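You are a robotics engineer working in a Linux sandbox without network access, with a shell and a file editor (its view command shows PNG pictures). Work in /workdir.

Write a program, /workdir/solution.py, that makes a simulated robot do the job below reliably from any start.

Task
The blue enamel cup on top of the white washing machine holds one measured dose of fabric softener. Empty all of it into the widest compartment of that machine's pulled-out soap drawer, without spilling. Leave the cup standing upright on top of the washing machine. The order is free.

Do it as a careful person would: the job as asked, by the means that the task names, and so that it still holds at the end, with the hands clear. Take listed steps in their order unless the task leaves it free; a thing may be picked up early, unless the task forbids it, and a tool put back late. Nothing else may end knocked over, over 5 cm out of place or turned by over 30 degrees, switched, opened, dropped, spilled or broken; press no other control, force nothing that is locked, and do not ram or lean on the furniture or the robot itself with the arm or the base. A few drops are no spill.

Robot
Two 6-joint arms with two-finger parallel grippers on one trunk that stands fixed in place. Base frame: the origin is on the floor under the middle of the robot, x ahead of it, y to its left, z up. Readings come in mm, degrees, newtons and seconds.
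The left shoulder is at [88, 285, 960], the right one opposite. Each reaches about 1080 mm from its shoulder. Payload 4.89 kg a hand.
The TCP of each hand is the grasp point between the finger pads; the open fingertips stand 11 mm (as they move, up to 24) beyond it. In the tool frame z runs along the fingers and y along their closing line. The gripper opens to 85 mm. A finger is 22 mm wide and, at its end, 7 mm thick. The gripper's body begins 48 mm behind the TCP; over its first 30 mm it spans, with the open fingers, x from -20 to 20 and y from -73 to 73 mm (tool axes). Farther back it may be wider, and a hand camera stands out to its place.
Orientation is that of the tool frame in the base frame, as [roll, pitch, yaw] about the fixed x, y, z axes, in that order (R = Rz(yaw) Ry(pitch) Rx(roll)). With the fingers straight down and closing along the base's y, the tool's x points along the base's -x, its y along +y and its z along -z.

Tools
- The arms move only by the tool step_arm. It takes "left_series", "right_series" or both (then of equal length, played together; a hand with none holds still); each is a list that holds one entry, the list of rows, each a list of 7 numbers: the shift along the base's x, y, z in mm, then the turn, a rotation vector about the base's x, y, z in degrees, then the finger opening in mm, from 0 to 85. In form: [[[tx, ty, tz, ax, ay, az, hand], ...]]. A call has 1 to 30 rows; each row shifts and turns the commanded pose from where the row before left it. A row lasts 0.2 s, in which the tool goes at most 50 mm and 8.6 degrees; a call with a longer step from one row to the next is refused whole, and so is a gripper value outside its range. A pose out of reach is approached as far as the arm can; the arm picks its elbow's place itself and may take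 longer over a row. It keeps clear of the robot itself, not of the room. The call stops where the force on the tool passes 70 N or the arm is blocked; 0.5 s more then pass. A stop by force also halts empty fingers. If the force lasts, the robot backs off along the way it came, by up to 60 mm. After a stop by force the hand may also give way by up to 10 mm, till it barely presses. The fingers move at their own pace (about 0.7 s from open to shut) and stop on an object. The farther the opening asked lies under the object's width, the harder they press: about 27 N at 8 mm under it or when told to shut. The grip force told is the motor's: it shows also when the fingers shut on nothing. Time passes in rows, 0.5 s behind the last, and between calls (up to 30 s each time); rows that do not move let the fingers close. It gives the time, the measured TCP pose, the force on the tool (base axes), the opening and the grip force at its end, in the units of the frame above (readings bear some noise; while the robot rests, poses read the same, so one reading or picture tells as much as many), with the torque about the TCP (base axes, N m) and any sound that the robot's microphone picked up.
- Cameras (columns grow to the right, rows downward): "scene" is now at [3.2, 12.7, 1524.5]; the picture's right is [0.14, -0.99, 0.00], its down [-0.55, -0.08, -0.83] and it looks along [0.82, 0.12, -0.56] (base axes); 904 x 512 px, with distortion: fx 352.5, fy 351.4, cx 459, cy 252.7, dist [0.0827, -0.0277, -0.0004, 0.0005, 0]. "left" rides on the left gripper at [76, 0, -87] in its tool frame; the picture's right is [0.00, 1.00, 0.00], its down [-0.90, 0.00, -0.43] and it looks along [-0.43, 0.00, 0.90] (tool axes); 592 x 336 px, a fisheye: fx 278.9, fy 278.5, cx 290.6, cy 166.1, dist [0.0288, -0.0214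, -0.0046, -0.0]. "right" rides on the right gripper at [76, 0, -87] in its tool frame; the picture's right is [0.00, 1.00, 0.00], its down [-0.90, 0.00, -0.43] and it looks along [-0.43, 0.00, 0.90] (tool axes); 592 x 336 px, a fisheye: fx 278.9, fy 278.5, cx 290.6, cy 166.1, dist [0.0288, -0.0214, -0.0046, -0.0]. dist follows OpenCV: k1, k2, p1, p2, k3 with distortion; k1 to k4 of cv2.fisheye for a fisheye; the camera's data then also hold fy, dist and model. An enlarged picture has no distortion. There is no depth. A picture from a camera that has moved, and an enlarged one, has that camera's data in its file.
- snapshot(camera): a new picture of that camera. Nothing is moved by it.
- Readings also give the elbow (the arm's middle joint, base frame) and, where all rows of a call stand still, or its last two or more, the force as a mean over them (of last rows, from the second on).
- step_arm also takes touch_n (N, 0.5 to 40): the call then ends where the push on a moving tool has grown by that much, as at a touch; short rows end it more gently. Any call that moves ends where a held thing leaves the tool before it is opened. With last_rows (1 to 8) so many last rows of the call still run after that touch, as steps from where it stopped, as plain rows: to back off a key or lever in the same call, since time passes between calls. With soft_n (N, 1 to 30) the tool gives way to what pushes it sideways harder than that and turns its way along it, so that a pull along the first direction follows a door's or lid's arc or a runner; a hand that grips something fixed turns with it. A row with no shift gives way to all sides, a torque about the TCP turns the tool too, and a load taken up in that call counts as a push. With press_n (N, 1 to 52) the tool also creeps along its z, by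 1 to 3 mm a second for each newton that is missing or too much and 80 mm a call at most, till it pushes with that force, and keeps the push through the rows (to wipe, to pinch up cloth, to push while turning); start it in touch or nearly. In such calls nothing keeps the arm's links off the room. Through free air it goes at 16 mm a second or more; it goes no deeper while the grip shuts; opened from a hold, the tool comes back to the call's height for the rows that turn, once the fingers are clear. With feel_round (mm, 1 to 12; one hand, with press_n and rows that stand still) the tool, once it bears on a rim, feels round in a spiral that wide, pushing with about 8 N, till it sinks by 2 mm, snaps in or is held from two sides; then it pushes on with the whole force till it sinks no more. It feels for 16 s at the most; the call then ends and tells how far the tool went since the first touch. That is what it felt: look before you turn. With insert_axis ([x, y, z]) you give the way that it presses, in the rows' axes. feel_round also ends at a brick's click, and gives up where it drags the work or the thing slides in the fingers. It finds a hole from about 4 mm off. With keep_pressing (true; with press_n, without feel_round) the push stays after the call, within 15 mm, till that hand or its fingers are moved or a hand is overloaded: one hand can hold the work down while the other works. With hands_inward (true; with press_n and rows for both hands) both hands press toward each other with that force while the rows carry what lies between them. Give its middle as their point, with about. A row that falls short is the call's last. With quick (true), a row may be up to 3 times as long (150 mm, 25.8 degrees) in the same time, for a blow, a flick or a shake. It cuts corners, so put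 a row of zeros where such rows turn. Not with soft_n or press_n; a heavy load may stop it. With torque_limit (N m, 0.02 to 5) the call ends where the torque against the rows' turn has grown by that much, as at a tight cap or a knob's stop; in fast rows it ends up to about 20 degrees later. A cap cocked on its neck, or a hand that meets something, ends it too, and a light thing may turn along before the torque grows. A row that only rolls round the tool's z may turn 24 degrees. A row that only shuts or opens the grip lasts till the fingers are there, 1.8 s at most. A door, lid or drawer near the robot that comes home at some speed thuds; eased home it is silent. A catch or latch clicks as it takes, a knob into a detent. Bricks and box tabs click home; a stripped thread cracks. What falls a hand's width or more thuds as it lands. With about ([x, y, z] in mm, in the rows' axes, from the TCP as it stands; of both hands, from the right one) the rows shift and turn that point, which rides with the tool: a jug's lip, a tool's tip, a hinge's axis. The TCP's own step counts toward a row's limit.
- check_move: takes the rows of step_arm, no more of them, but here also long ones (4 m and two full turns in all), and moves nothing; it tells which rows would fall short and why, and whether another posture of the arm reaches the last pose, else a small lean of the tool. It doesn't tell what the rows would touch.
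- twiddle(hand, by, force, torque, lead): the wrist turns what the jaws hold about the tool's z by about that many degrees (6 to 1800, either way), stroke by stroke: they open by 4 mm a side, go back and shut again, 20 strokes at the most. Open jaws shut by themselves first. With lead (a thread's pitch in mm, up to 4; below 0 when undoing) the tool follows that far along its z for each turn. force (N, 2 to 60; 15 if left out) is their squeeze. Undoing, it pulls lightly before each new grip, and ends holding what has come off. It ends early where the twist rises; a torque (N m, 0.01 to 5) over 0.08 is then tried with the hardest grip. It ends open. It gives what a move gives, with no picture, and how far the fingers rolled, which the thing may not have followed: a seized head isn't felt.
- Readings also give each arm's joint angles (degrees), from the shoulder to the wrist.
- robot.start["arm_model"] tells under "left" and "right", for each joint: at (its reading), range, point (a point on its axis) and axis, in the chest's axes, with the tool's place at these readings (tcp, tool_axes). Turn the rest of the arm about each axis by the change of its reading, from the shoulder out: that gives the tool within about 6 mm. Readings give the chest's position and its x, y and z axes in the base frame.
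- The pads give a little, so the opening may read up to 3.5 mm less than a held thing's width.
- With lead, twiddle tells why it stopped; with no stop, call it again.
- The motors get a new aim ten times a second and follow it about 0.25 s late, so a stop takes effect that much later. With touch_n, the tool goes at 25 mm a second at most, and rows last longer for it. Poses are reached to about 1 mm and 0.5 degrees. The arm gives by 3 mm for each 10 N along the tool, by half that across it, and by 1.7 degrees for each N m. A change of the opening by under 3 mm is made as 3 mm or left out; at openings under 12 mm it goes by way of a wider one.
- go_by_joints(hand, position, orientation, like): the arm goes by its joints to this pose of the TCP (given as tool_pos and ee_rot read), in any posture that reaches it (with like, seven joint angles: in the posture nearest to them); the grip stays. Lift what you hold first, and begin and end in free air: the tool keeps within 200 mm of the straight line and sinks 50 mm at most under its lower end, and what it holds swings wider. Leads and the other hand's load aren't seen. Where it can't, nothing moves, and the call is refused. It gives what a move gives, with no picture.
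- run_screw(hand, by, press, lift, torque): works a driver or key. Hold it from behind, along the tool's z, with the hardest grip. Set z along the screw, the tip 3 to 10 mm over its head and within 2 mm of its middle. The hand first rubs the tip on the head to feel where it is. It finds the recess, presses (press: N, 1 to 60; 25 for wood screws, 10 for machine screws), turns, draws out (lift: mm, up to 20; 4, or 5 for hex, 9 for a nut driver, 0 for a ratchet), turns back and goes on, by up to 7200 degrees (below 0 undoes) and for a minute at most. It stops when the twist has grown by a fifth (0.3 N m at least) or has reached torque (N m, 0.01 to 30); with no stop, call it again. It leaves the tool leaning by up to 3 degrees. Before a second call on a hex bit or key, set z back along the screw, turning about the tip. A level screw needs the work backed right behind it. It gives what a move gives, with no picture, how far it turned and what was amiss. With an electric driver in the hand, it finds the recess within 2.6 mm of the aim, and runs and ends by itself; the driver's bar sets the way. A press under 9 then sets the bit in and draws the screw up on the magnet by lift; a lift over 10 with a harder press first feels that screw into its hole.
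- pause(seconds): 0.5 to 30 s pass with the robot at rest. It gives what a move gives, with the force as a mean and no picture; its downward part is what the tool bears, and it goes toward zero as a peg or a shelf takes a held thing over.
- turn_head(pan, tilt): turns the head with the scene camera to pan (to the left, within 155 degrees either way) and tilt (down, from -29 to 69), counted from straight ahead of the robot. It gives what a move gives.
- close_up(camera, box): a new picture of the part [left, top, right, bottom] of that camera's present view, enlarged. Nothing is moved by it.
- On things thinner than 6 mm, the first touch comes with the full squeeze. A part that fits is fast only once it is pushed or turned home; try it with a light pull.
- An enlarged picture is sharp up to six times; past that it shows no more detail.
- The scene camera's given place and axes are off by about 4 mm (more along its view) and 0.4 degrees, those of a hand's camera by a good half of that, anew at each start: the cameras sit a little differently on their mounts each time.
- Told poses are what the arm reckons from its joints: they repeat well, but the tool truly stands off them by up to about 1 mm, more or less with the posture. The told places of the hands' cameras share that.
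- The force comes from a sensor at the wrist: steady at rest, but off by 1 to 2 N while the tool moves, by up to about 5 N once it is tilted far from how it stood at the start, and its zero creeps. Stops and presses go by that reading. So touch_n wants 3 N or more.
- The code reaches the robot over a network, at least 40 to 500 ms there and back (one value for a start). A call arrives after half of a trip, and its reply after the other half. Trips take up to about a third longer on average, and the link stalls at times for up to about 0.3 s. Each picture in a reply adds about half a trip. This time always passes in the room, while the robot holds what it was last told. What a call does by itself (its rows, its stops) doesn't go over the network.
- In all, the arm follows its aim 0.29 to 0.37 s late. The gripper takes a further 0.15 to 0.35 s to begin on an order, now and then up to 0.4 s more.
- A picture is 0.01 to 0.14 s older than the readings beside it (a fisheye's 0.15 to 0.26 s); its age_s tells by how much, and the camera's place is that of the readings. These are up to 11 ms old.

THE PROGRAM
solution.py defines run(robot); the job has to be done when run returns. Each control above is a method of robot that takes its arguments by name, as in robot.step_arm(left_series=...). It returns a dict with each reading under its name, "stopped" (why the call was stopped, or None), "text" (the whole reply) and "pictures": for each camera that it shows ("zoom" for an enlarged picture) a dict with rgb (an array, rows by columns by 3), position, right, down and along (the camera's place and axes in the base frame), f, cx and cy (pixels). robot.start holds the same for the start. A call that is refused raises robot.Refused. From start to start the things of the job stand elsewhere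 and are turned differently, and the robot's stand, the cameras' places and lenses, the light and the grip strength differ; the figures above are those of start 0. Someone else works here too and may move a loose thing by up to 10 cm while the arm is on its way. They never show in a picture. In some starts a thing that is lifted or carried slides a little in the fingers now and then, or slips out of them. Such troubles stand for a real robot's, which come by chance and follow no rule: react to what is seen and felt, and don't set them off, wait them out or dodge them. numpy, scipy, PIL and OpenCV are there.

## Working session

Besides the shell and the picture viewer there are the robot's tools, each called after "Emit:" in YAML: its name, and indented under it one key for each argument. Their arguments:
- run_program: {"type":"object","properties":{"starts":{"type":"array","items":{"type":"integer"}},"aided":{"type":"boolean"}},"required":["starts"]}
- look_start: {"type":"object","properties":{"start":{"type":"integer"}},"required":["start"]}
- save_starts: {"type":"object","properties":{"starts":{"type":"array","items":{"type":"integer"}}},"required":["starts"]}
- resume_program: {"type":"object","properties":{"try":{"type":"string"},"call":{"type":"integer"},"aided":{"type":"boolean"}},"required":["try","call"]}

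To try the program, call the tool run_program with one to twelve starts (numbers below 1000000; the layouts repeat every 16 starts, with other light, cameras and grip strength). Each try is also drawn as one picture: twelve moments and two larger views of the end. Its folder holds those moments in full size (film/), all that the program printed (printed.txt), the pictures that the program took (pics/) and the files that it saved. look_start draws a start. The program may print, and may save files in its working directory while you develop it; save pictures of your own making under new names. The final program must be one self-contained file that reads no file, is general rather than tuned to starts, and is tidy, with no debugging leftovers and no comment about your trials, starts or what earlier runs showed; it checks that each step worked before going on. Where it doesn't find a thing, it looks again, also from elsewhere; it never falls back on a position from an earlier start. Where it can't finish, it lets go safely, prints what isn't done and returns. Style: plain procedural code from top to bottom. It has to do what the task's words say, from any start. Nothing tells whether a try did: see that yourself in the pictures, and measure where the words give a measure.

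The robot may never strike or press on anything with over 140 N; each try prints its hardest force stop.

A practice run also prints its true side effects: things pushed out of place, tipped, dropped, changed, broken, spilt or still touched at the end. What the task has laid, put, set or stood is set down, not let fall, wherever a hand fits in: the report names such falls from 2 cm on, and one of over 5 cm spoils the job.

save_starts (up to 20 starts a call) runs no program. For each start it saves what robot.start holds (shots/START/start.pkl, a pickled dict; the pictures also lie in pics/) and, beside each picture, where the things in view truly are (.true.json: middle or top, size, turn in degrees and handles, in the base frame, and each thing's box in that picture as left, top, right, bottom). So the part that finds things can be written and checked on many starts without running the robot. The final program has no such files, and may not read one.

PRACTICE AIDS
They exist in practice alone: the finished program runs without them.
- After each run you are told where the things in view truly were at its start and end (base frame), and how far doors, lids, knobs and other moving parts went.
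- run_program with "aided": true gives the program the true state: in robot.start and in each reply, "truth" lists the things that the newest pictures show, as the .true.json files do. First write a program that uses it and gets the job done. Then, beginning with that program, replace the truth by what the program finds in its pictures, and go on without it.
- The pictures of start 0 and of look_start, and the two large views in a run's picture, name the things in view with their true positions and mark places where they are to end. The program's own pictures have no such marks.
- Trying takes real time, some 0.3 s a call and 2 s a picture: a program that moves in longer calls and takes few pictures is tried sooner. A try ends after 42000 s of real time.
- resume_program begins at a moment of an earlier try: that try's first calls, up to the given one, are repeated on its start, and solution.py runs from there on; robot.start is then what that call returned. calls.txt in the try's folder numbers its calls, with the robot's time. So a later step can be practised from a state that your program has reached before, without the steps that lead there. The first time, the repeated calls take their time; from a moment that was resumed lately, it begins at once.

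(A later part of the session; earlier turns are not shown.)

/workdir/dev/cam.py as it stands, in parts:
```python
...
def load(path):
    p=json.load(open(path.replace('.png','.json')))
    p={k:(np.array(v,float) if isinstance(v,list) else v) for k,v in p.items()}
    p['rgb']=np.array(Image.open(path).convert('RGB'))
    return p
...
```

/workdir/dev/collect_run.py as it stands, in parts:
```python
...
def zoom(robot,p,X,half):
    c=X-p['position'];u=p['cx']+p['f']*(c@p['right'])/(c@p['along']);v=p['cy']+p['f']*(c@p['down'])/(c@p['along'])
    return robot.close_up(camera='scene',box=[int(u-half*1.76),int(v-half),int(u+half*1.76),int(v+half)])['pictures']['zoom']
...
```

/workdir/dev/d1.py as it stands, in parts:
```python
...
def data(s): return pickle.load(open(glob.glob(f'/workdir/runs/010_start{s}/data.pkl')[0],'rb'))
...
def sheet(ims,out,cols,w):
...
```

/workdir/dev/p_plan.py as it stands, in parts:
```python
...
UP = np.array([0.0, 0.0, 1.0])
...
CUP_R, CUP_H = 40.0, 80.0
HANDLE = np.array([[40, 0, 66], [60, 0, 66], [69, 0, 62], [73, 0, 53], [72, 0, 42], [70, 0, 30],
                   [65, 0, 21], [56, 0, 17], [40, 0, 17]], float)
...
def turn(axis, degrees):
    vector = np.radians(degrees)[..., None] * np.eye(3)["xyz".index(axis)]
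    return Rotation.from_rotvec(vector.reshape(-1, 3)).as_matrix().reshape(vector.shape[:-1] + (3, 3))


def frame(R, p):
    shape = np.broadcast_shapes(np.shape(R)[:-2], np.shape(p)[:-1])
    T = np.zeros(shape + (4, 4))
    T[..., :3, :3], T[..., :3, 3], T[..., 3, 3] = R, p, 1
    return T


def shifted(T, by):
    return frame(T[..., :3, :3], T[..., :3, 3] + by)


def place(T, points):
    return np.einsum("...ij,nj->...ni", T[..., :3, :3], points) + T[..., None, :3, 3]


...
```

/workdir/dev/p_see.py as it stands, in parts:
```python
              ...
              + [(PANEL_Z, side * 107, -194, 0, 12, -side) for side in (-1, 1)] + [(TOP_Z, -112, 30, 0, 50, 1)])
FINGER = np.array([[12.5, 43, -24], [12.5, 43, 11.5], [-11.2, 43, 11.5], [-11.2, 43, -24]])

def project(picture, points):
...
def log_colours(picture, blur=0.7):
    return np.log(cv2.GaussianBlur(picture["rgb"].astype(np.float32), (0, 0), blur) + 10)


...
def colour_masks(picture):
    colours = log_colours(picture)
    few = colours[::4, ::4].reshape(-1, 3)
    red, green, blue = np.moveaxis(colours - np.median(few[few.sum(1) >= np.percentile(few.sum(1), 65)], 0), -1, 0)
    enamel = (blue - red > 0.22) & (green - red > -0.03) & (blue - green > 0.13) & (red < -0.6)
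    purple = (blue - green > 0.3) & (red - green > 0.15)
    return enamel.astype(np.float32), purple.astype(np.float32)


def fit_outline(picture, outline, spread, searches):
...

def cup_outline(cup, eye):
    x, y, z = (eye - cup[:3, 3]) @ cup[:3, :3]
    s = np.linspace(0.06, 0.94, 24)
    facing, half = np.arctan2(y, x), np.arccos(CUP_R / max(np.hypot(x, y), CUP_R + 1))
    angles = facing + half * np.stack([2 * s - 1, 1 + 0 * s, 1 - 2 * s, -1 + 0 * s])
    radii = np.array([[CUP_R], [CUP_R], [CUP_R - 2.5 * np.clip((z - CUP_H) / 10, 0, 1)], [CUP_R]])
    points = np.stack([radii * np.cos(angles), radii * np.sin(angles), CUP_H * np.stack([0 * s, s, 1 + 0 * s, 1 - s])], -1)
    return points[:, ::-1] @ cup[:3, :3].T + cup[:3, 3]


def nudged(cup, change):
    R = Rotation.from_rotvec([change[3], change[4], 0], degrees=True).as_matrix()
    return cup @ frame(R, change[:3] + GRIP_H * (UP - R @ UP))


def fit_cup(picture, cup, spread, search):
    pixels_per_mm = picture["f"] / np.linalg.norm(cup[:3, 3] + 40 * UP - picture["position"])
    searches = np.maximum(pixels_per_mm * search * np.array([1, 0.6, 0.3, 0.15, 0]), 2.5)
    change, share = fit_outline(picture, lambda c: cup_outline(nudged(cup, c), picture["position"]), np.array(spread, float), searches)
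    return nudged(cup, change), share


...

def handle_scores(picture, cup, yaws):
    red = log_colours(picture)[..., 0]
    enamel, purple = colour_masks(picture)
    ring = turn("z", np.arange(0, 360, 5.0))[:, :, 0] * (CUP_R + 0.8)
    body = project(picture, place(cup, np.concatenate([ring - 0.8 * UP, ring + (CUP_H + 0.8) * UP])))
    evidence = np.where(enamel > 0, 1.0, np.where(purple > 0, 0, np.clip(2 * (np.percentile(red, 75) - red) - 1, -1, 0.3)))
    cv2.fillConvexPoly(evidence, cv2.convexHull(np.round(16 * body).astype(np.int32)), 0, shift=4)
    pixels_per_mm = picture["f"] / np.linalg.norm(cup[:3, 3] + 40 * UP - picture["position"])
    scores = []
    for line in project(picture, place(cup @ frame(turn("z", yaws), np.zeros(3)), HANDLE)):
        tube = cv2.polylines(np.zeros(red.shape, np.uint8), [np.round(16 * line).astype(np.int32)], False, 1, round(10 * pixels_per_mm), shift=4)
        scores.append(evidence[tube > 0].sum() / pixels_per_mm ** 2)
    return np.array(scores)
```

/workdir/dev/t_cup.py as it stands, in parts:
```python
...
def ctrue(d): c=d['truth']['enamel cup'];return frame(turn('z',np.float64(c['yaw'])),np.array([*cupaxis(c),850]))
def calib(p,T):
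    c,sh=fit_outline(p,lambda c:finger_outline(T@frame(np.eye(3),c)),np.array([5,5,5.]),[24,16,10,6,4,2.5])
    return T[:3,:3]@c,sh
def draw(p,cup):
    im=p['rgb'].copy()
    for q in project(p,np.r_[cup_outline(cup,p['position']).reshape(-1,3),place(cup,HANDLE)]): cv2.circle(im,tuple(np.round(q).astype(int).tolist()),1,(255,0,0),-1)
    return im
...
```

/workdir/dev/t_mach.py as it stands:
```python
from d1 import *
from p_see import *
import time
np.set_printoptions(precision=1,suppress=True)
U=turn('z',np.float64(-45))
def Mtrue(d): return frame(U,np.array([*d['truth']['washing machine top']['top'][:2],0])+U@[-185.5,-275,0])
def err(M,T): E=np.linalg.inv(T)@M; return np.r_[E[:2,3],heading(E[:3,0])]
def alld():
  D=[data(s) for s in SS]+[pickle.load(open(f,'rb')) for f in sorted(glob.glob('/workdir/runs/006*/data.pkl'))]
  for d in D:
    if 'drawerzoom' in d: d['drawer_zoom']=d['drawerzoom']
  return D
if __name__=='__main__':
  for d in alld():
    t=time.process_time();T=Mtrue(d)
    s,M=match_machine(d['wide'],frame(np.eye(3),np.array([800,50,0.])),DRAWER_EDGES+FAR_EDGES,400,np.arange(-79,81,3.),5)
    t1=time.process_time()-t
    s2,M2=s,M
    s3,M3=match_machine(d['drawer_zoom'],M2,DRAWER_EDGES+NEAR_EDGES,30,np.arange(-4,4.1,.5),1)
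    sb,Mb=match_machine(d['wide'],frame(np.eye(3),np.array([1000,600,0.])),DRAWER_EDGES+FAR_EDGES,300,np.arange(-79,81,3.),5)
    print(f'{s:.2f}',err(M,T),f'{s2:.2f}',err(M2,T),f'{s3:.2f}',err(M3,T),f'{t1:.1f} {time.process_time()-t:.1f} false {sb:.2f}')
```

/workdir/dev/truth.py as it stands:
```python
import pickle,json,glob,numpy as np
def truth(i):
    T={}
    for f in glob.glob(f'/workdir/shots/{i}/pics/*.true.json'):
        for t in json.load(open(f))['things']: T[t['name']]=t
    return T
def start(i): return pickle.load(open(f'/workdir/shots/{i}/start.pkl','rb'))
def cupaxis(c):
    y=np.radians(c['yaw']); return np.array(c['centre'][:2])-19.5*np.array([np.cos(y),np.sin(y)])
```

View /workdir/pics/a.png

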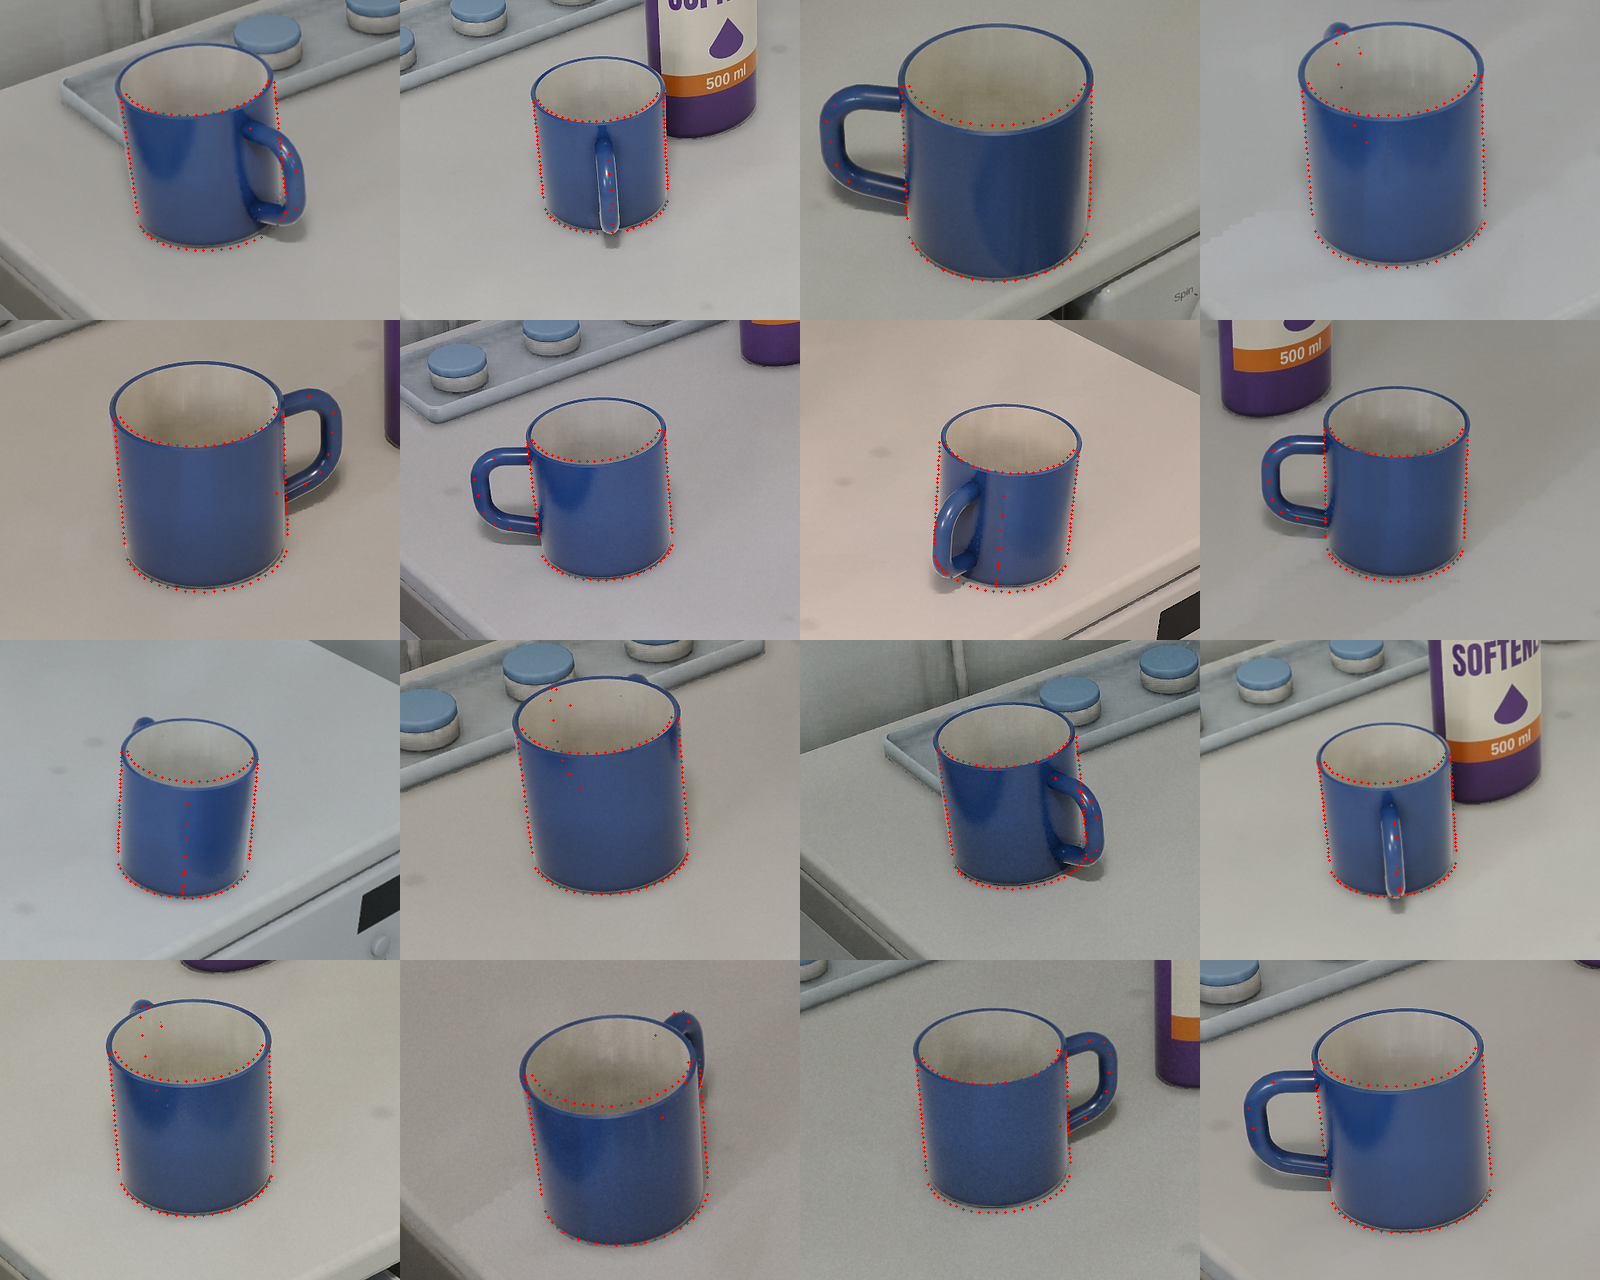

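```bash
cd /workdir/dev; cat > t_shape.py <<'E'
from t_cup import *
def outline(cup,eye,q):
    rb,rt,zf,zr,rr=q
    x,y,z=(eye-cup[:3,3])@cup[:3,:3]
    s=np.linspace(0.06,0.94,24)
    facing,half=np.arctan2(y,x),np.arccos(38.5/np.hypot(x,y))
    angles=facing+half*np.stack([2*s-1,1+0*s,1-2*s,-1+0*s])
    radii=np.stack([rb+0*s,rb+(rt-rb)*s,rr+0*s,rt+(rb-rt)*s])
    pts=np.stack([radii*np.cos(angles),radii*np.sin(angles),np.stack([zf+0*s,zf+(zr-zf)*s,zr+0*s,zr+(zf-zr)*s])],-1)
    return pts[:,::-1]@cup[:3,:3].T+cup[:3,3]
q0=np.array([38.5,38.5,2,79,37.5]);R={};ims=[]
for d in [data(s) for s in SS]:
    C=ctrue(d)
    for k in ('far','near','at'):
        p=dict(d[k])
        if k!='at': off,fs=calib(p,d[k+'_tool']);offt=d[k+'_tool'][:3,:3].T@off
        p['position']=p['position']-d[k+'_tool'][:3,:3]@offt
        T=d[k+'_tool']
        c,sh=fit_outline(p,lambda c:outline(shifted(C,c[5]*T[:3,1]),p['position'],q0+c[:5]),np.array([3,3,3,3,.01,2]),[10,6,4,2.5])
        R.setdefault(k,[]).append([*(q0+c[:5]),c[5],sh])
        if k=='near':
            z=dict(d['near_zoom']);z['position']=p['position'];im=z['rgb'].copy()
            for u in project(z,outline(shifted(C,c[5]*T[:3,1]),p['position'],q0+c[:5])).reshape(-1,2): cv2.circle(im,tuple(np.round(u).astype(int).tolist()),1,(255,0,0),-1)
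            ims.append(im[110:450,130:480])
np.set_printoptions(precision=2)
for k in R: print(k,np.median(R[k],0),np.std(R[k],0))
sheet([ims[i] for i in (3,4,7,8)],'../pics/a.png',2,800)
E
python t_shape.py
```

```text
far [37.21 39.93  2.27 79.91 37.5  -0.52  0.89] [0.31 0.44 0.74 0.78 0.   1.01 0.07]
near [37.44 40.17  2.9  80.63 37.5  -0.21  0.85] [0.53 0.38 0.76 0.73 0.   0.75 0.08]
at [37.83 40.63  3.14 81.23 37.5  -0.03  0.76] [0.41 0.61 1.21 0.75 0.   0.85 0.07]
```

View /workdir/pics/a.png

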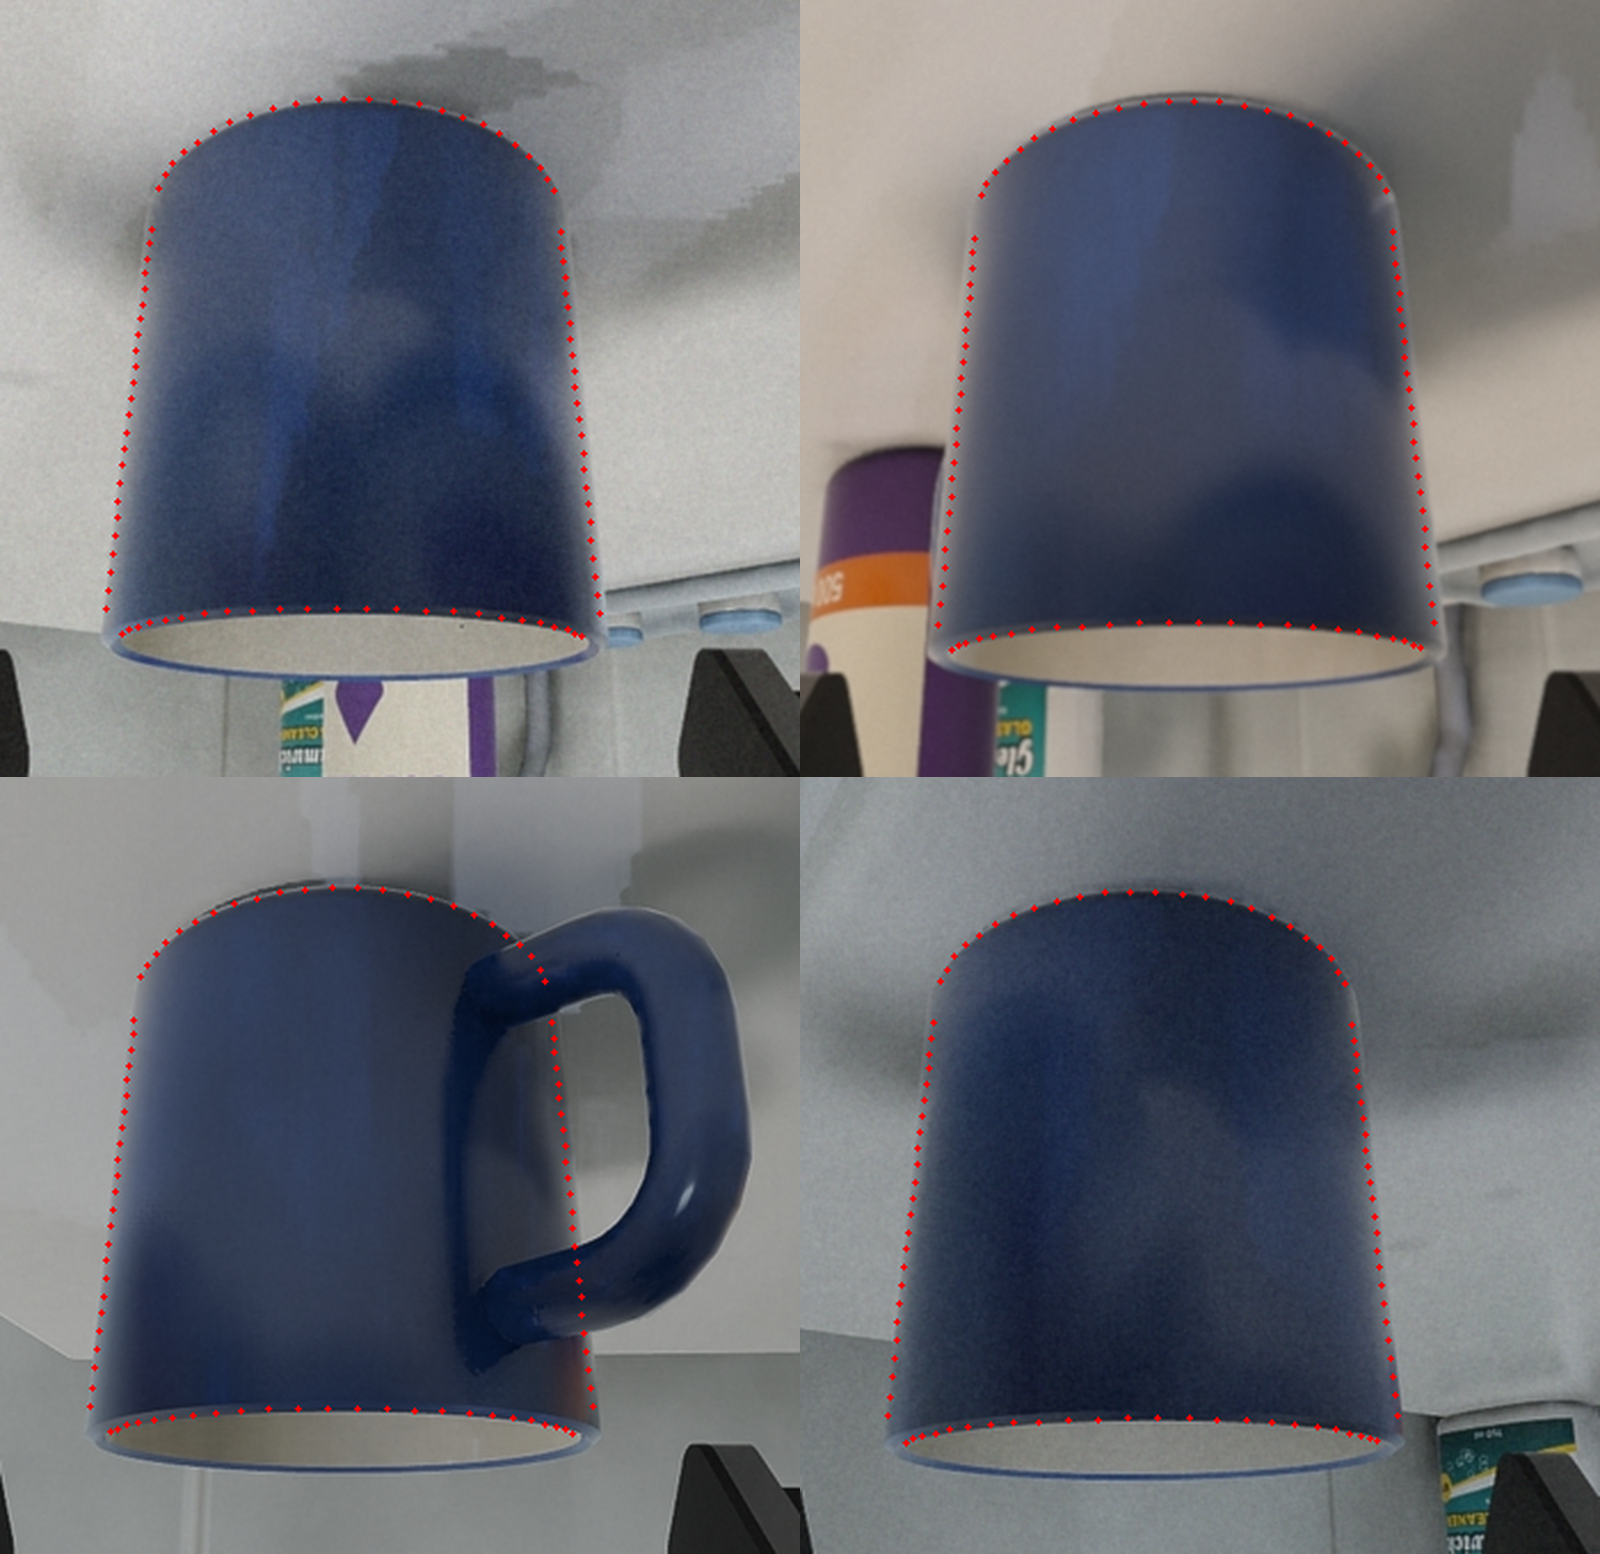

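```bash
cd /workdir/dev; python - <<'E'
s=open('p_see.py').read()
a=s.index('def cup_outline');b=s.index('def nudged')
s=s[:a]+'''def cup_outline(cup, eye):
    x, y, z = (eye - cup[:3, 3]) @ cup[:3, :3]
    s = np.linspace(0.06, 0.94, 24)
    angles = np.arctan2(y, x) + np.arccos(FOOT_R / max(np.hypot(x, y), CUP_R)) * np.stack([1 - 2 * s, -1 + 0 * s, 2 * s - 1, 1 + 0 * s])
    rise = np.stack([0 * s, s, 1 + 0 * s, 1 - s])
    radii = FOOT_R + (CUP_R - FOOT_R) * rise
    radii[2] -= 2.5 * np.clip((z - CUP_H) / 10, 0, 1)
    return np.stack([radii * np.cos(angles), radii * np.sin(angles), 2.5 + (CUP_H - 2.5) * rise], -1) @ cup[:3, :3].T + cup[:3, 3]


'''+s[b:]
s=s.replace("FINGER =","FOOT_R = 37.5\nFINGER =")
s=s.replace('''    enamel = (blue - red > 0.22) & (green - red > -0.03) & (blue - green > 0.13) & (red < -0.6)''','''    enamel = ((blue - red > 0.22) & (green - red > -0.03) & (blue - green > 0.13)) * np.clip((-red - 0.45) / 0.35, 0, 1)''')
a=s.index('def handle_scores')
s=s[:a]+'''def stroke(shape, pixels, width):
    return cv2.polylines(np.zeros(shape, np.uint8), [np.round(16 * pixels).astype(np.int32)], False, 1, max(round(width), 1), shift=4) > 0


def handle_scores(picture, cup, yaws):
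    red = log_colours(picture)[..., 0]
    pixels_per_mm = picture["f"] / np.linalg.norm(cup[:3, 3] + 40 * UP - picture["position"])
    ring = turn("z", np.arange(0, 360, 5.0))[:, :, 0]
    hull = cv2.convexHull(np.round(16 * project(picture, place(cup, np.r_[FOOT_R * ring, CUP_R * ring + CUP_H * UP]))).astype(np.int32))
    body = cv2.fillConvexPoly(np.zeros(red.shape, np.uint8), hull, 1, shift=4) > 0
    border = stroke(red.shape, np.r_[hull[:, 0], hull[:1, 0]] / 16, 1.5 * pixels_per_mm)
    colour = (1.5 * colour_masks(picture)[0] - 0.5) * ~(body | border)
    edges = (np.clip(pixels_per_mm * np.hypot(*np.gradient(red)) / 0.2, 0, 1) - 0.4) * (body & ~border)
    scores = []
    for handle in place(cup @ frame(turn("z", yaws), np.zeros(3)), HANDLE):
        outer, inner = (stroke(red.shape, project(picture, handle), width * pixels_per_mm) for width in (12, 9))
        in_front = (handle[0] - cup[:3, 3])[:2] @ (picture["position"] - handle[0])[:2] > 0
        scores.append(colour[inner].sum() + in_front * edges[outer & ~inner].sum())
    return np.array(scores) / pixels_per_mm ** 2
'''
open('p_see.py','w').write(s)
E
python t_cup.py
```

```text
cup 0.91/0.25 [16.8  0.4  0. ] [ 9.3  1.3 -0.5] 0.86 yaw -126 err -1 374/5 bottle 1.00 [19.1  6. ] 0.10 0.21
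      far [ 2.5  0.6 -0.6  0.  -0. ] 0.86 near [ 1.9 -0.6  0.7  0.3  0. ] 0.86 at [2.  0.2 0.5 0.  0.8] 0.75 0.01
cup 0.85/0.15 [24.2  4.9  0. ] [12.8  2.3 -0. ] 0.91 yaw -165 err 1 24/5 bottle 0.97 [27.7  0.6] 0.09 0.19
      far [-0.6  1.  -1.2 -0.1  0. ] 0.83 near [-0.5  0.2 -0.2 -0.   0.1] 0.80 at [-1.1  0.6 -0.3 -1.   0.8] 0.61 0.01
cup 0.84/0.17 [14.4  7.   0. ] [1.2 3.1 0.2] 0.78 yaw 87 err -3 609/-13 bottle 1.00 [5.2 8.9] 0.09 0.20
      far [-0.1 -1.  -0.8  0.3 -0. ] 0.79 near [ 0.5 -1.3  0.2  0.3 -0. ] 0.82 at [ 0.9 -0.5 -0.  -0.4  0.3] 0.75 0.02
cup 0.79/0.08 [11.7 12.   0. ] [7.6 4.7 0.2] 0.88 yaw 30 err -2 28/-22 bottle 1.00 [17.6 10.7] 0.10 0.21
      far [-0.5  1.8 -0.5  0.   0. ] 0.99 near [-0.3  0.6  0.5 -0.4  0. ] 0.98 at [-0.6  1.7  0.7 -0.9  0.6] 0.84 0.01
cup 0.83/0.26 [5.8 1.1 0. ] [-4.6  0.1  0.8] 0.66 yaw -51 err 5 591/8 bottle 1.00 [10.7  3.6] 0.11 0.23
      far [-0.8  1.3 -1.4 -0.1  0.1] 0.92 near [-0.6  0.9 -1.  -0.1  0.2] 0.97 at [-1.4  1.  -1.4  0.   1.1] 0.80 0.01
cup 0.85/0.18 [-2.8  4.6  0. ] [-12.   -3.   -0.4] 0.78 yaw 96 err -5 686/-5 bottle 1.00 [-6.9  2.2] 0.09 0.20
      far [-0.9  0.5  0.2  0.1  0. ] 0.81 near [-0.6 -0.7  1.7  0.2  0. ] 0.80 at [-0.5  0.   1.7 -0.5 -0.3] 0.73 0.01
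cup 0.97/0.14 [-4.2  2.5  0. ] [-16.2   2.2  -0.8] 0.80 yaw 150 err 1 75/-6 bottle 1.00 [-12.5   5.4] 0.09 0.19
      far [ 0.  -0.3 -0.1 -0.1 -0. ] 0.91 near [ 0.1 -1.   0.9 -0.1  0. ] 0.79 at [-1.2  0.3  0.4 -1.2  0.7] 0.61 0.01
cup 0.91/0.15 [-2.1  6.5  0. ] [-6.2  5.6 -0.7] 0.89 yaw 93 err -4 648/-3 bottle 1.00 [-5.1  9. ] 0.08 0.18
      far [-0.2 -0.6  0.5 -0.4 -0. ] 0.91 near [-0.2 -1.4  1.1 -0.  -0.1] 0.85 at [ 0.2 -2.4  0.1  0.2  0.6] 0.72 0.01
cup 0.82/0.07 [-2.2 13.3  0. ] [-9.1 12.4 -1.2] 0.77 yaw 24 err -2 17/-17 bottle 1.00 [-5.4 16.9] 0.08 0.17
      far [-1.3  1.   0.9 -0.  -0. ] 0.99 near [-1.  -0.2  2.   0.2 -0. ] 1.00 at [-1.1  0.2  1.6 -0.1 -0.6] 0.81 0.01
cup 0.97/0.20 [22.9  5.1  0. ] [7.9 0.6 0.4] 0.75 yaw -9 err -3 14/10 bottle 1.00 [17.4  3.8] 0.09 0.18
      far [-0.5  0.6 -0.2 -0.   0.1] 0.94 near [-0.2 -0.2  0.6  0.1  0.1] 0.99 at [-0.1 -1.1 -0.3 -0.3  0.9] 0.62 0.01
cup 0.95/0.25 [13.2 -3.2  0. ] [ 5.1 -4.6 -0.3] 0.77 yaw -126 err -1 392/21 bottle 1.00  0.08 0.18
cup 0.81/0.11 [-0.6  8.4  0. ] [-9.7  7.8 -1.5] 0.77 yaw -165 err 1 39/-4 bottle 0.90  0.08 0.18
cup 0.80/0.10 [18.9 11.7  0. ] [5.7 7.  0.3] 0.83 yaw 30 err -1 32/0 bottle 1.00  0.08 0.18
cup 0.79/0.10 [ -1.  -13.7   0. ] [-6.3 -8.4 -1.2] 0.83 yaw -21 err 1 147/-22 bottle 1.00  0.09 0.19
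cup 0.81/0.24 [12.9  8.1  0. ] [3.1 5.3 0.4] 0.88 yaw -51 err 5 567/1 bottle 1.00  0.09 0.18
cup 0.87/0.18 [4.3 4.6 0. ] [-5.2 -2.7  0.5] 0.85 yaw 96 err -5 658/-2 bottle 1.00  0.08 0.18
```

View /workdir/pics/a.png

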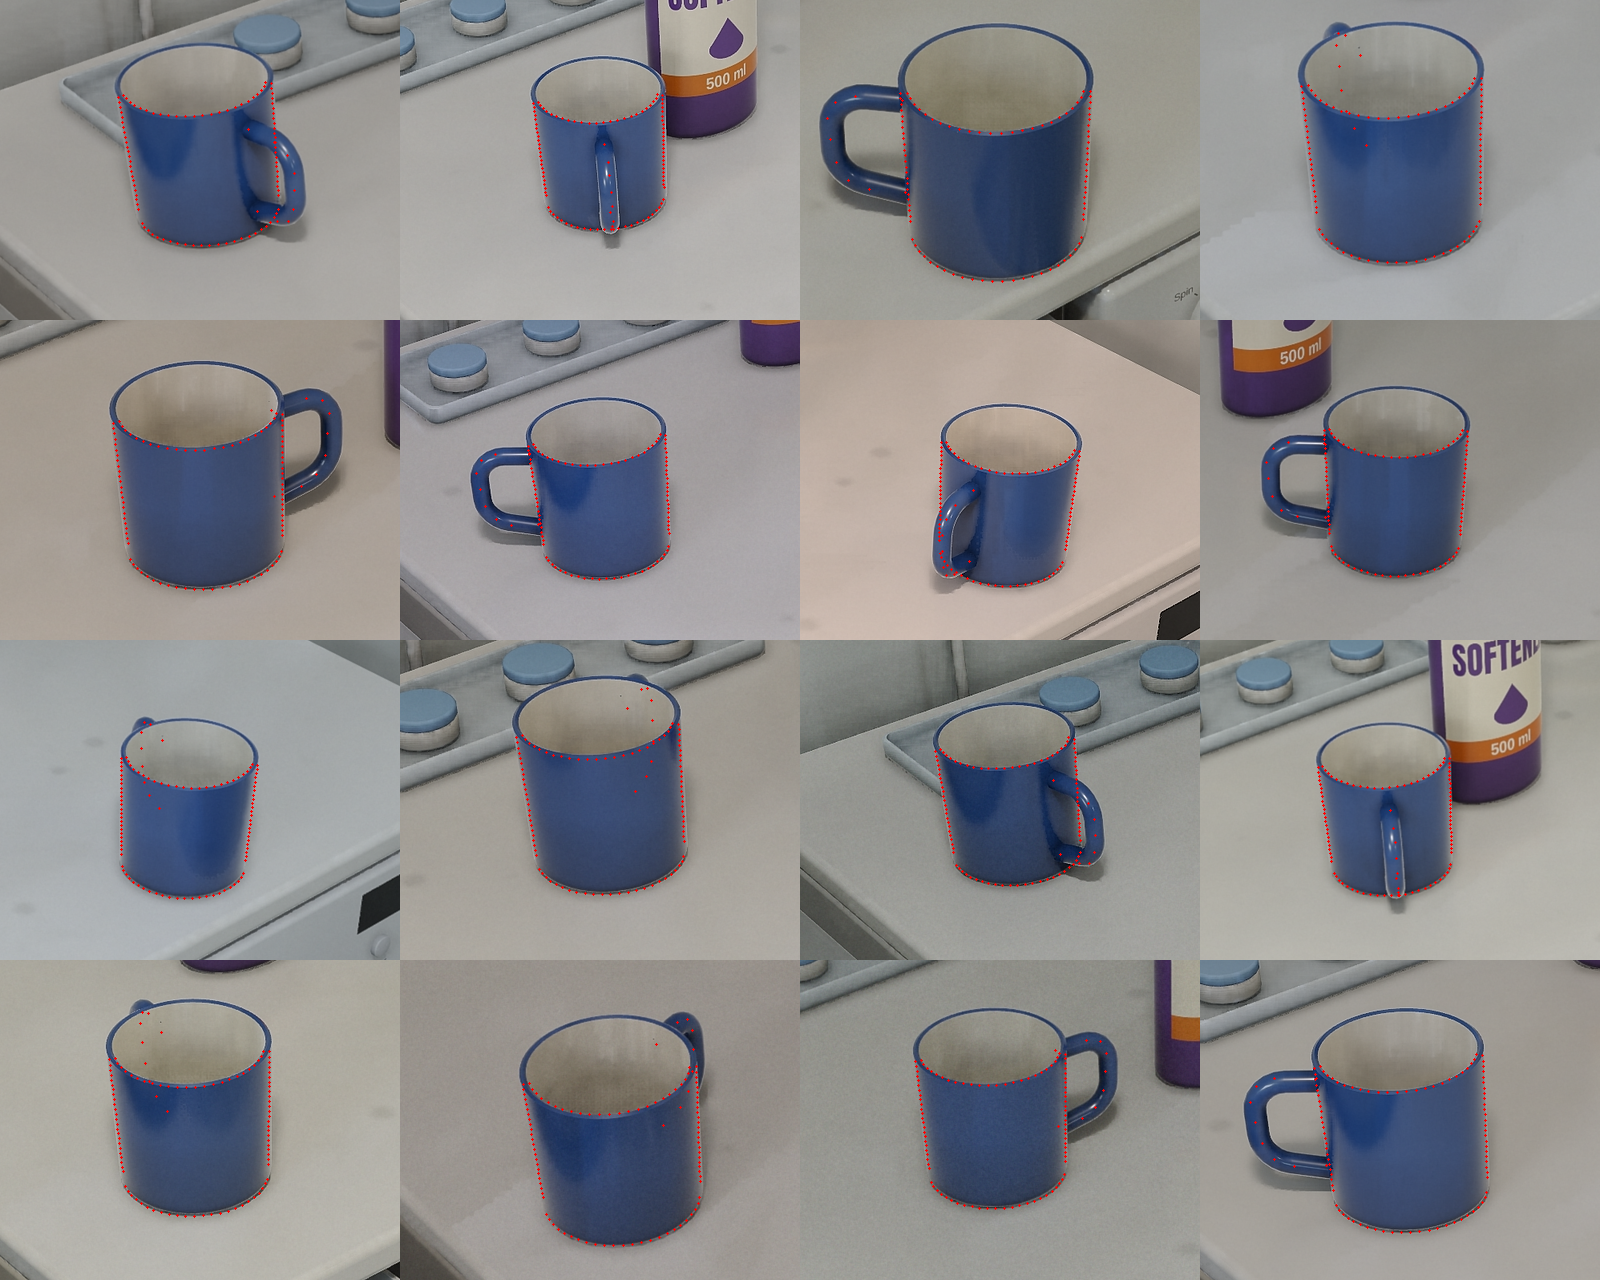

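```bash
cd /workdir/dev; ls ../runs ../runs/007_start5/pics ../runs/007_start9/pics ../runs/008_start9/pics ../runs/009_start9/pics | grep -v json | tr '\n' ' '; cat > v5.py <<'E'
from t_cup import *
from cam import load
ims=[]
for r in ('007_start5','007_start9','008_start9','009_start9'):
    fs=sorted(glob.glob(f'../runs/{r}/pics/*zoom.png'))
    for f in ([fs[0],fs[-1]] if len(fs)>1 else fs): ims.append(load(f)['rgb'])
for r in ('007_start5','007_start9'):
    d=pickle.load(open(f'../runs/{r}/data.pkl','rb'));C=ctrue(d)
    off,fs=calib(d['far'],d['far_tool']);offt=d['far_tool'][:3,:3].T@off
    grip=np.linalg.inv(C)@d['at_tool']
    for k in ('held','poured'):
        p=dict(d[k]);T=d[k+'_tool'];p['position']=p['position']-T[:3,:3]@offt
        c0=T@np.linalg.inv(grip)
        cup,sh=fit_cup(p,c0,[10,10,10,10,10],6);E=np.linalg.inv(c0)@cup
        print(r,k,E[:3,3]+63*E[:3,2]-63*UP,np.degrees(E[:2,2]),sh)
        ims.append(draw(p,cup))
sheet(ims,'../pics/a.png',4,470)
E
python v5.py
```

```text
../runs: 002_start2 004_start3 005_start3 006_start0 006_start1 006_start4 006_start5 006_start6 006_start7 007_start5 007_start9 008_start9 009_start9 010_start32 010_start33 010_start34 010_start36 010_start38 010_start39 010_start42 010_start44 010_start45 010_start46  ../runs/007_start5/pics: 000_left.png 000_right.png 000_scene.png 004_zoom.png 006_left.png 007_zoom.png 009_left.png 011_zoom.png 015_left.png 018_left.png 019_zoom.png 035_left.png 048_left.png 049_zoom.png 051_zoom.png  ../runs/007_start9/pics: 000_left.png 000_right.png 000_scene.png 004_zoom.png 007_left.png 008_zoom.png 010_left.png 011_zoom.png 015_left.png 019_left.png 020_zoom.png 036_left.png 050_left.png 051_zoom.png 053_zoom.png  ../runs/008_start9/pics: 039_scene.png 043_zoom.png  ../runs/009_start9/pics: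 043_scene.png 047_zoom.png 007_start5 held [0.9 1.4 1.6] [ 0.3 -0.7] 0.7604166666666666
007_start5 poured [0.  1.5 1.1] [-0.  -0.1] 0.65625
007_start9 held [2.6 1.3 1.4] [0.3 1.5] 0.7395833333333334
007_start9 poured [-1.9  0.9 -3.3] [-0.8  0.9] 0.3958333333333333
```

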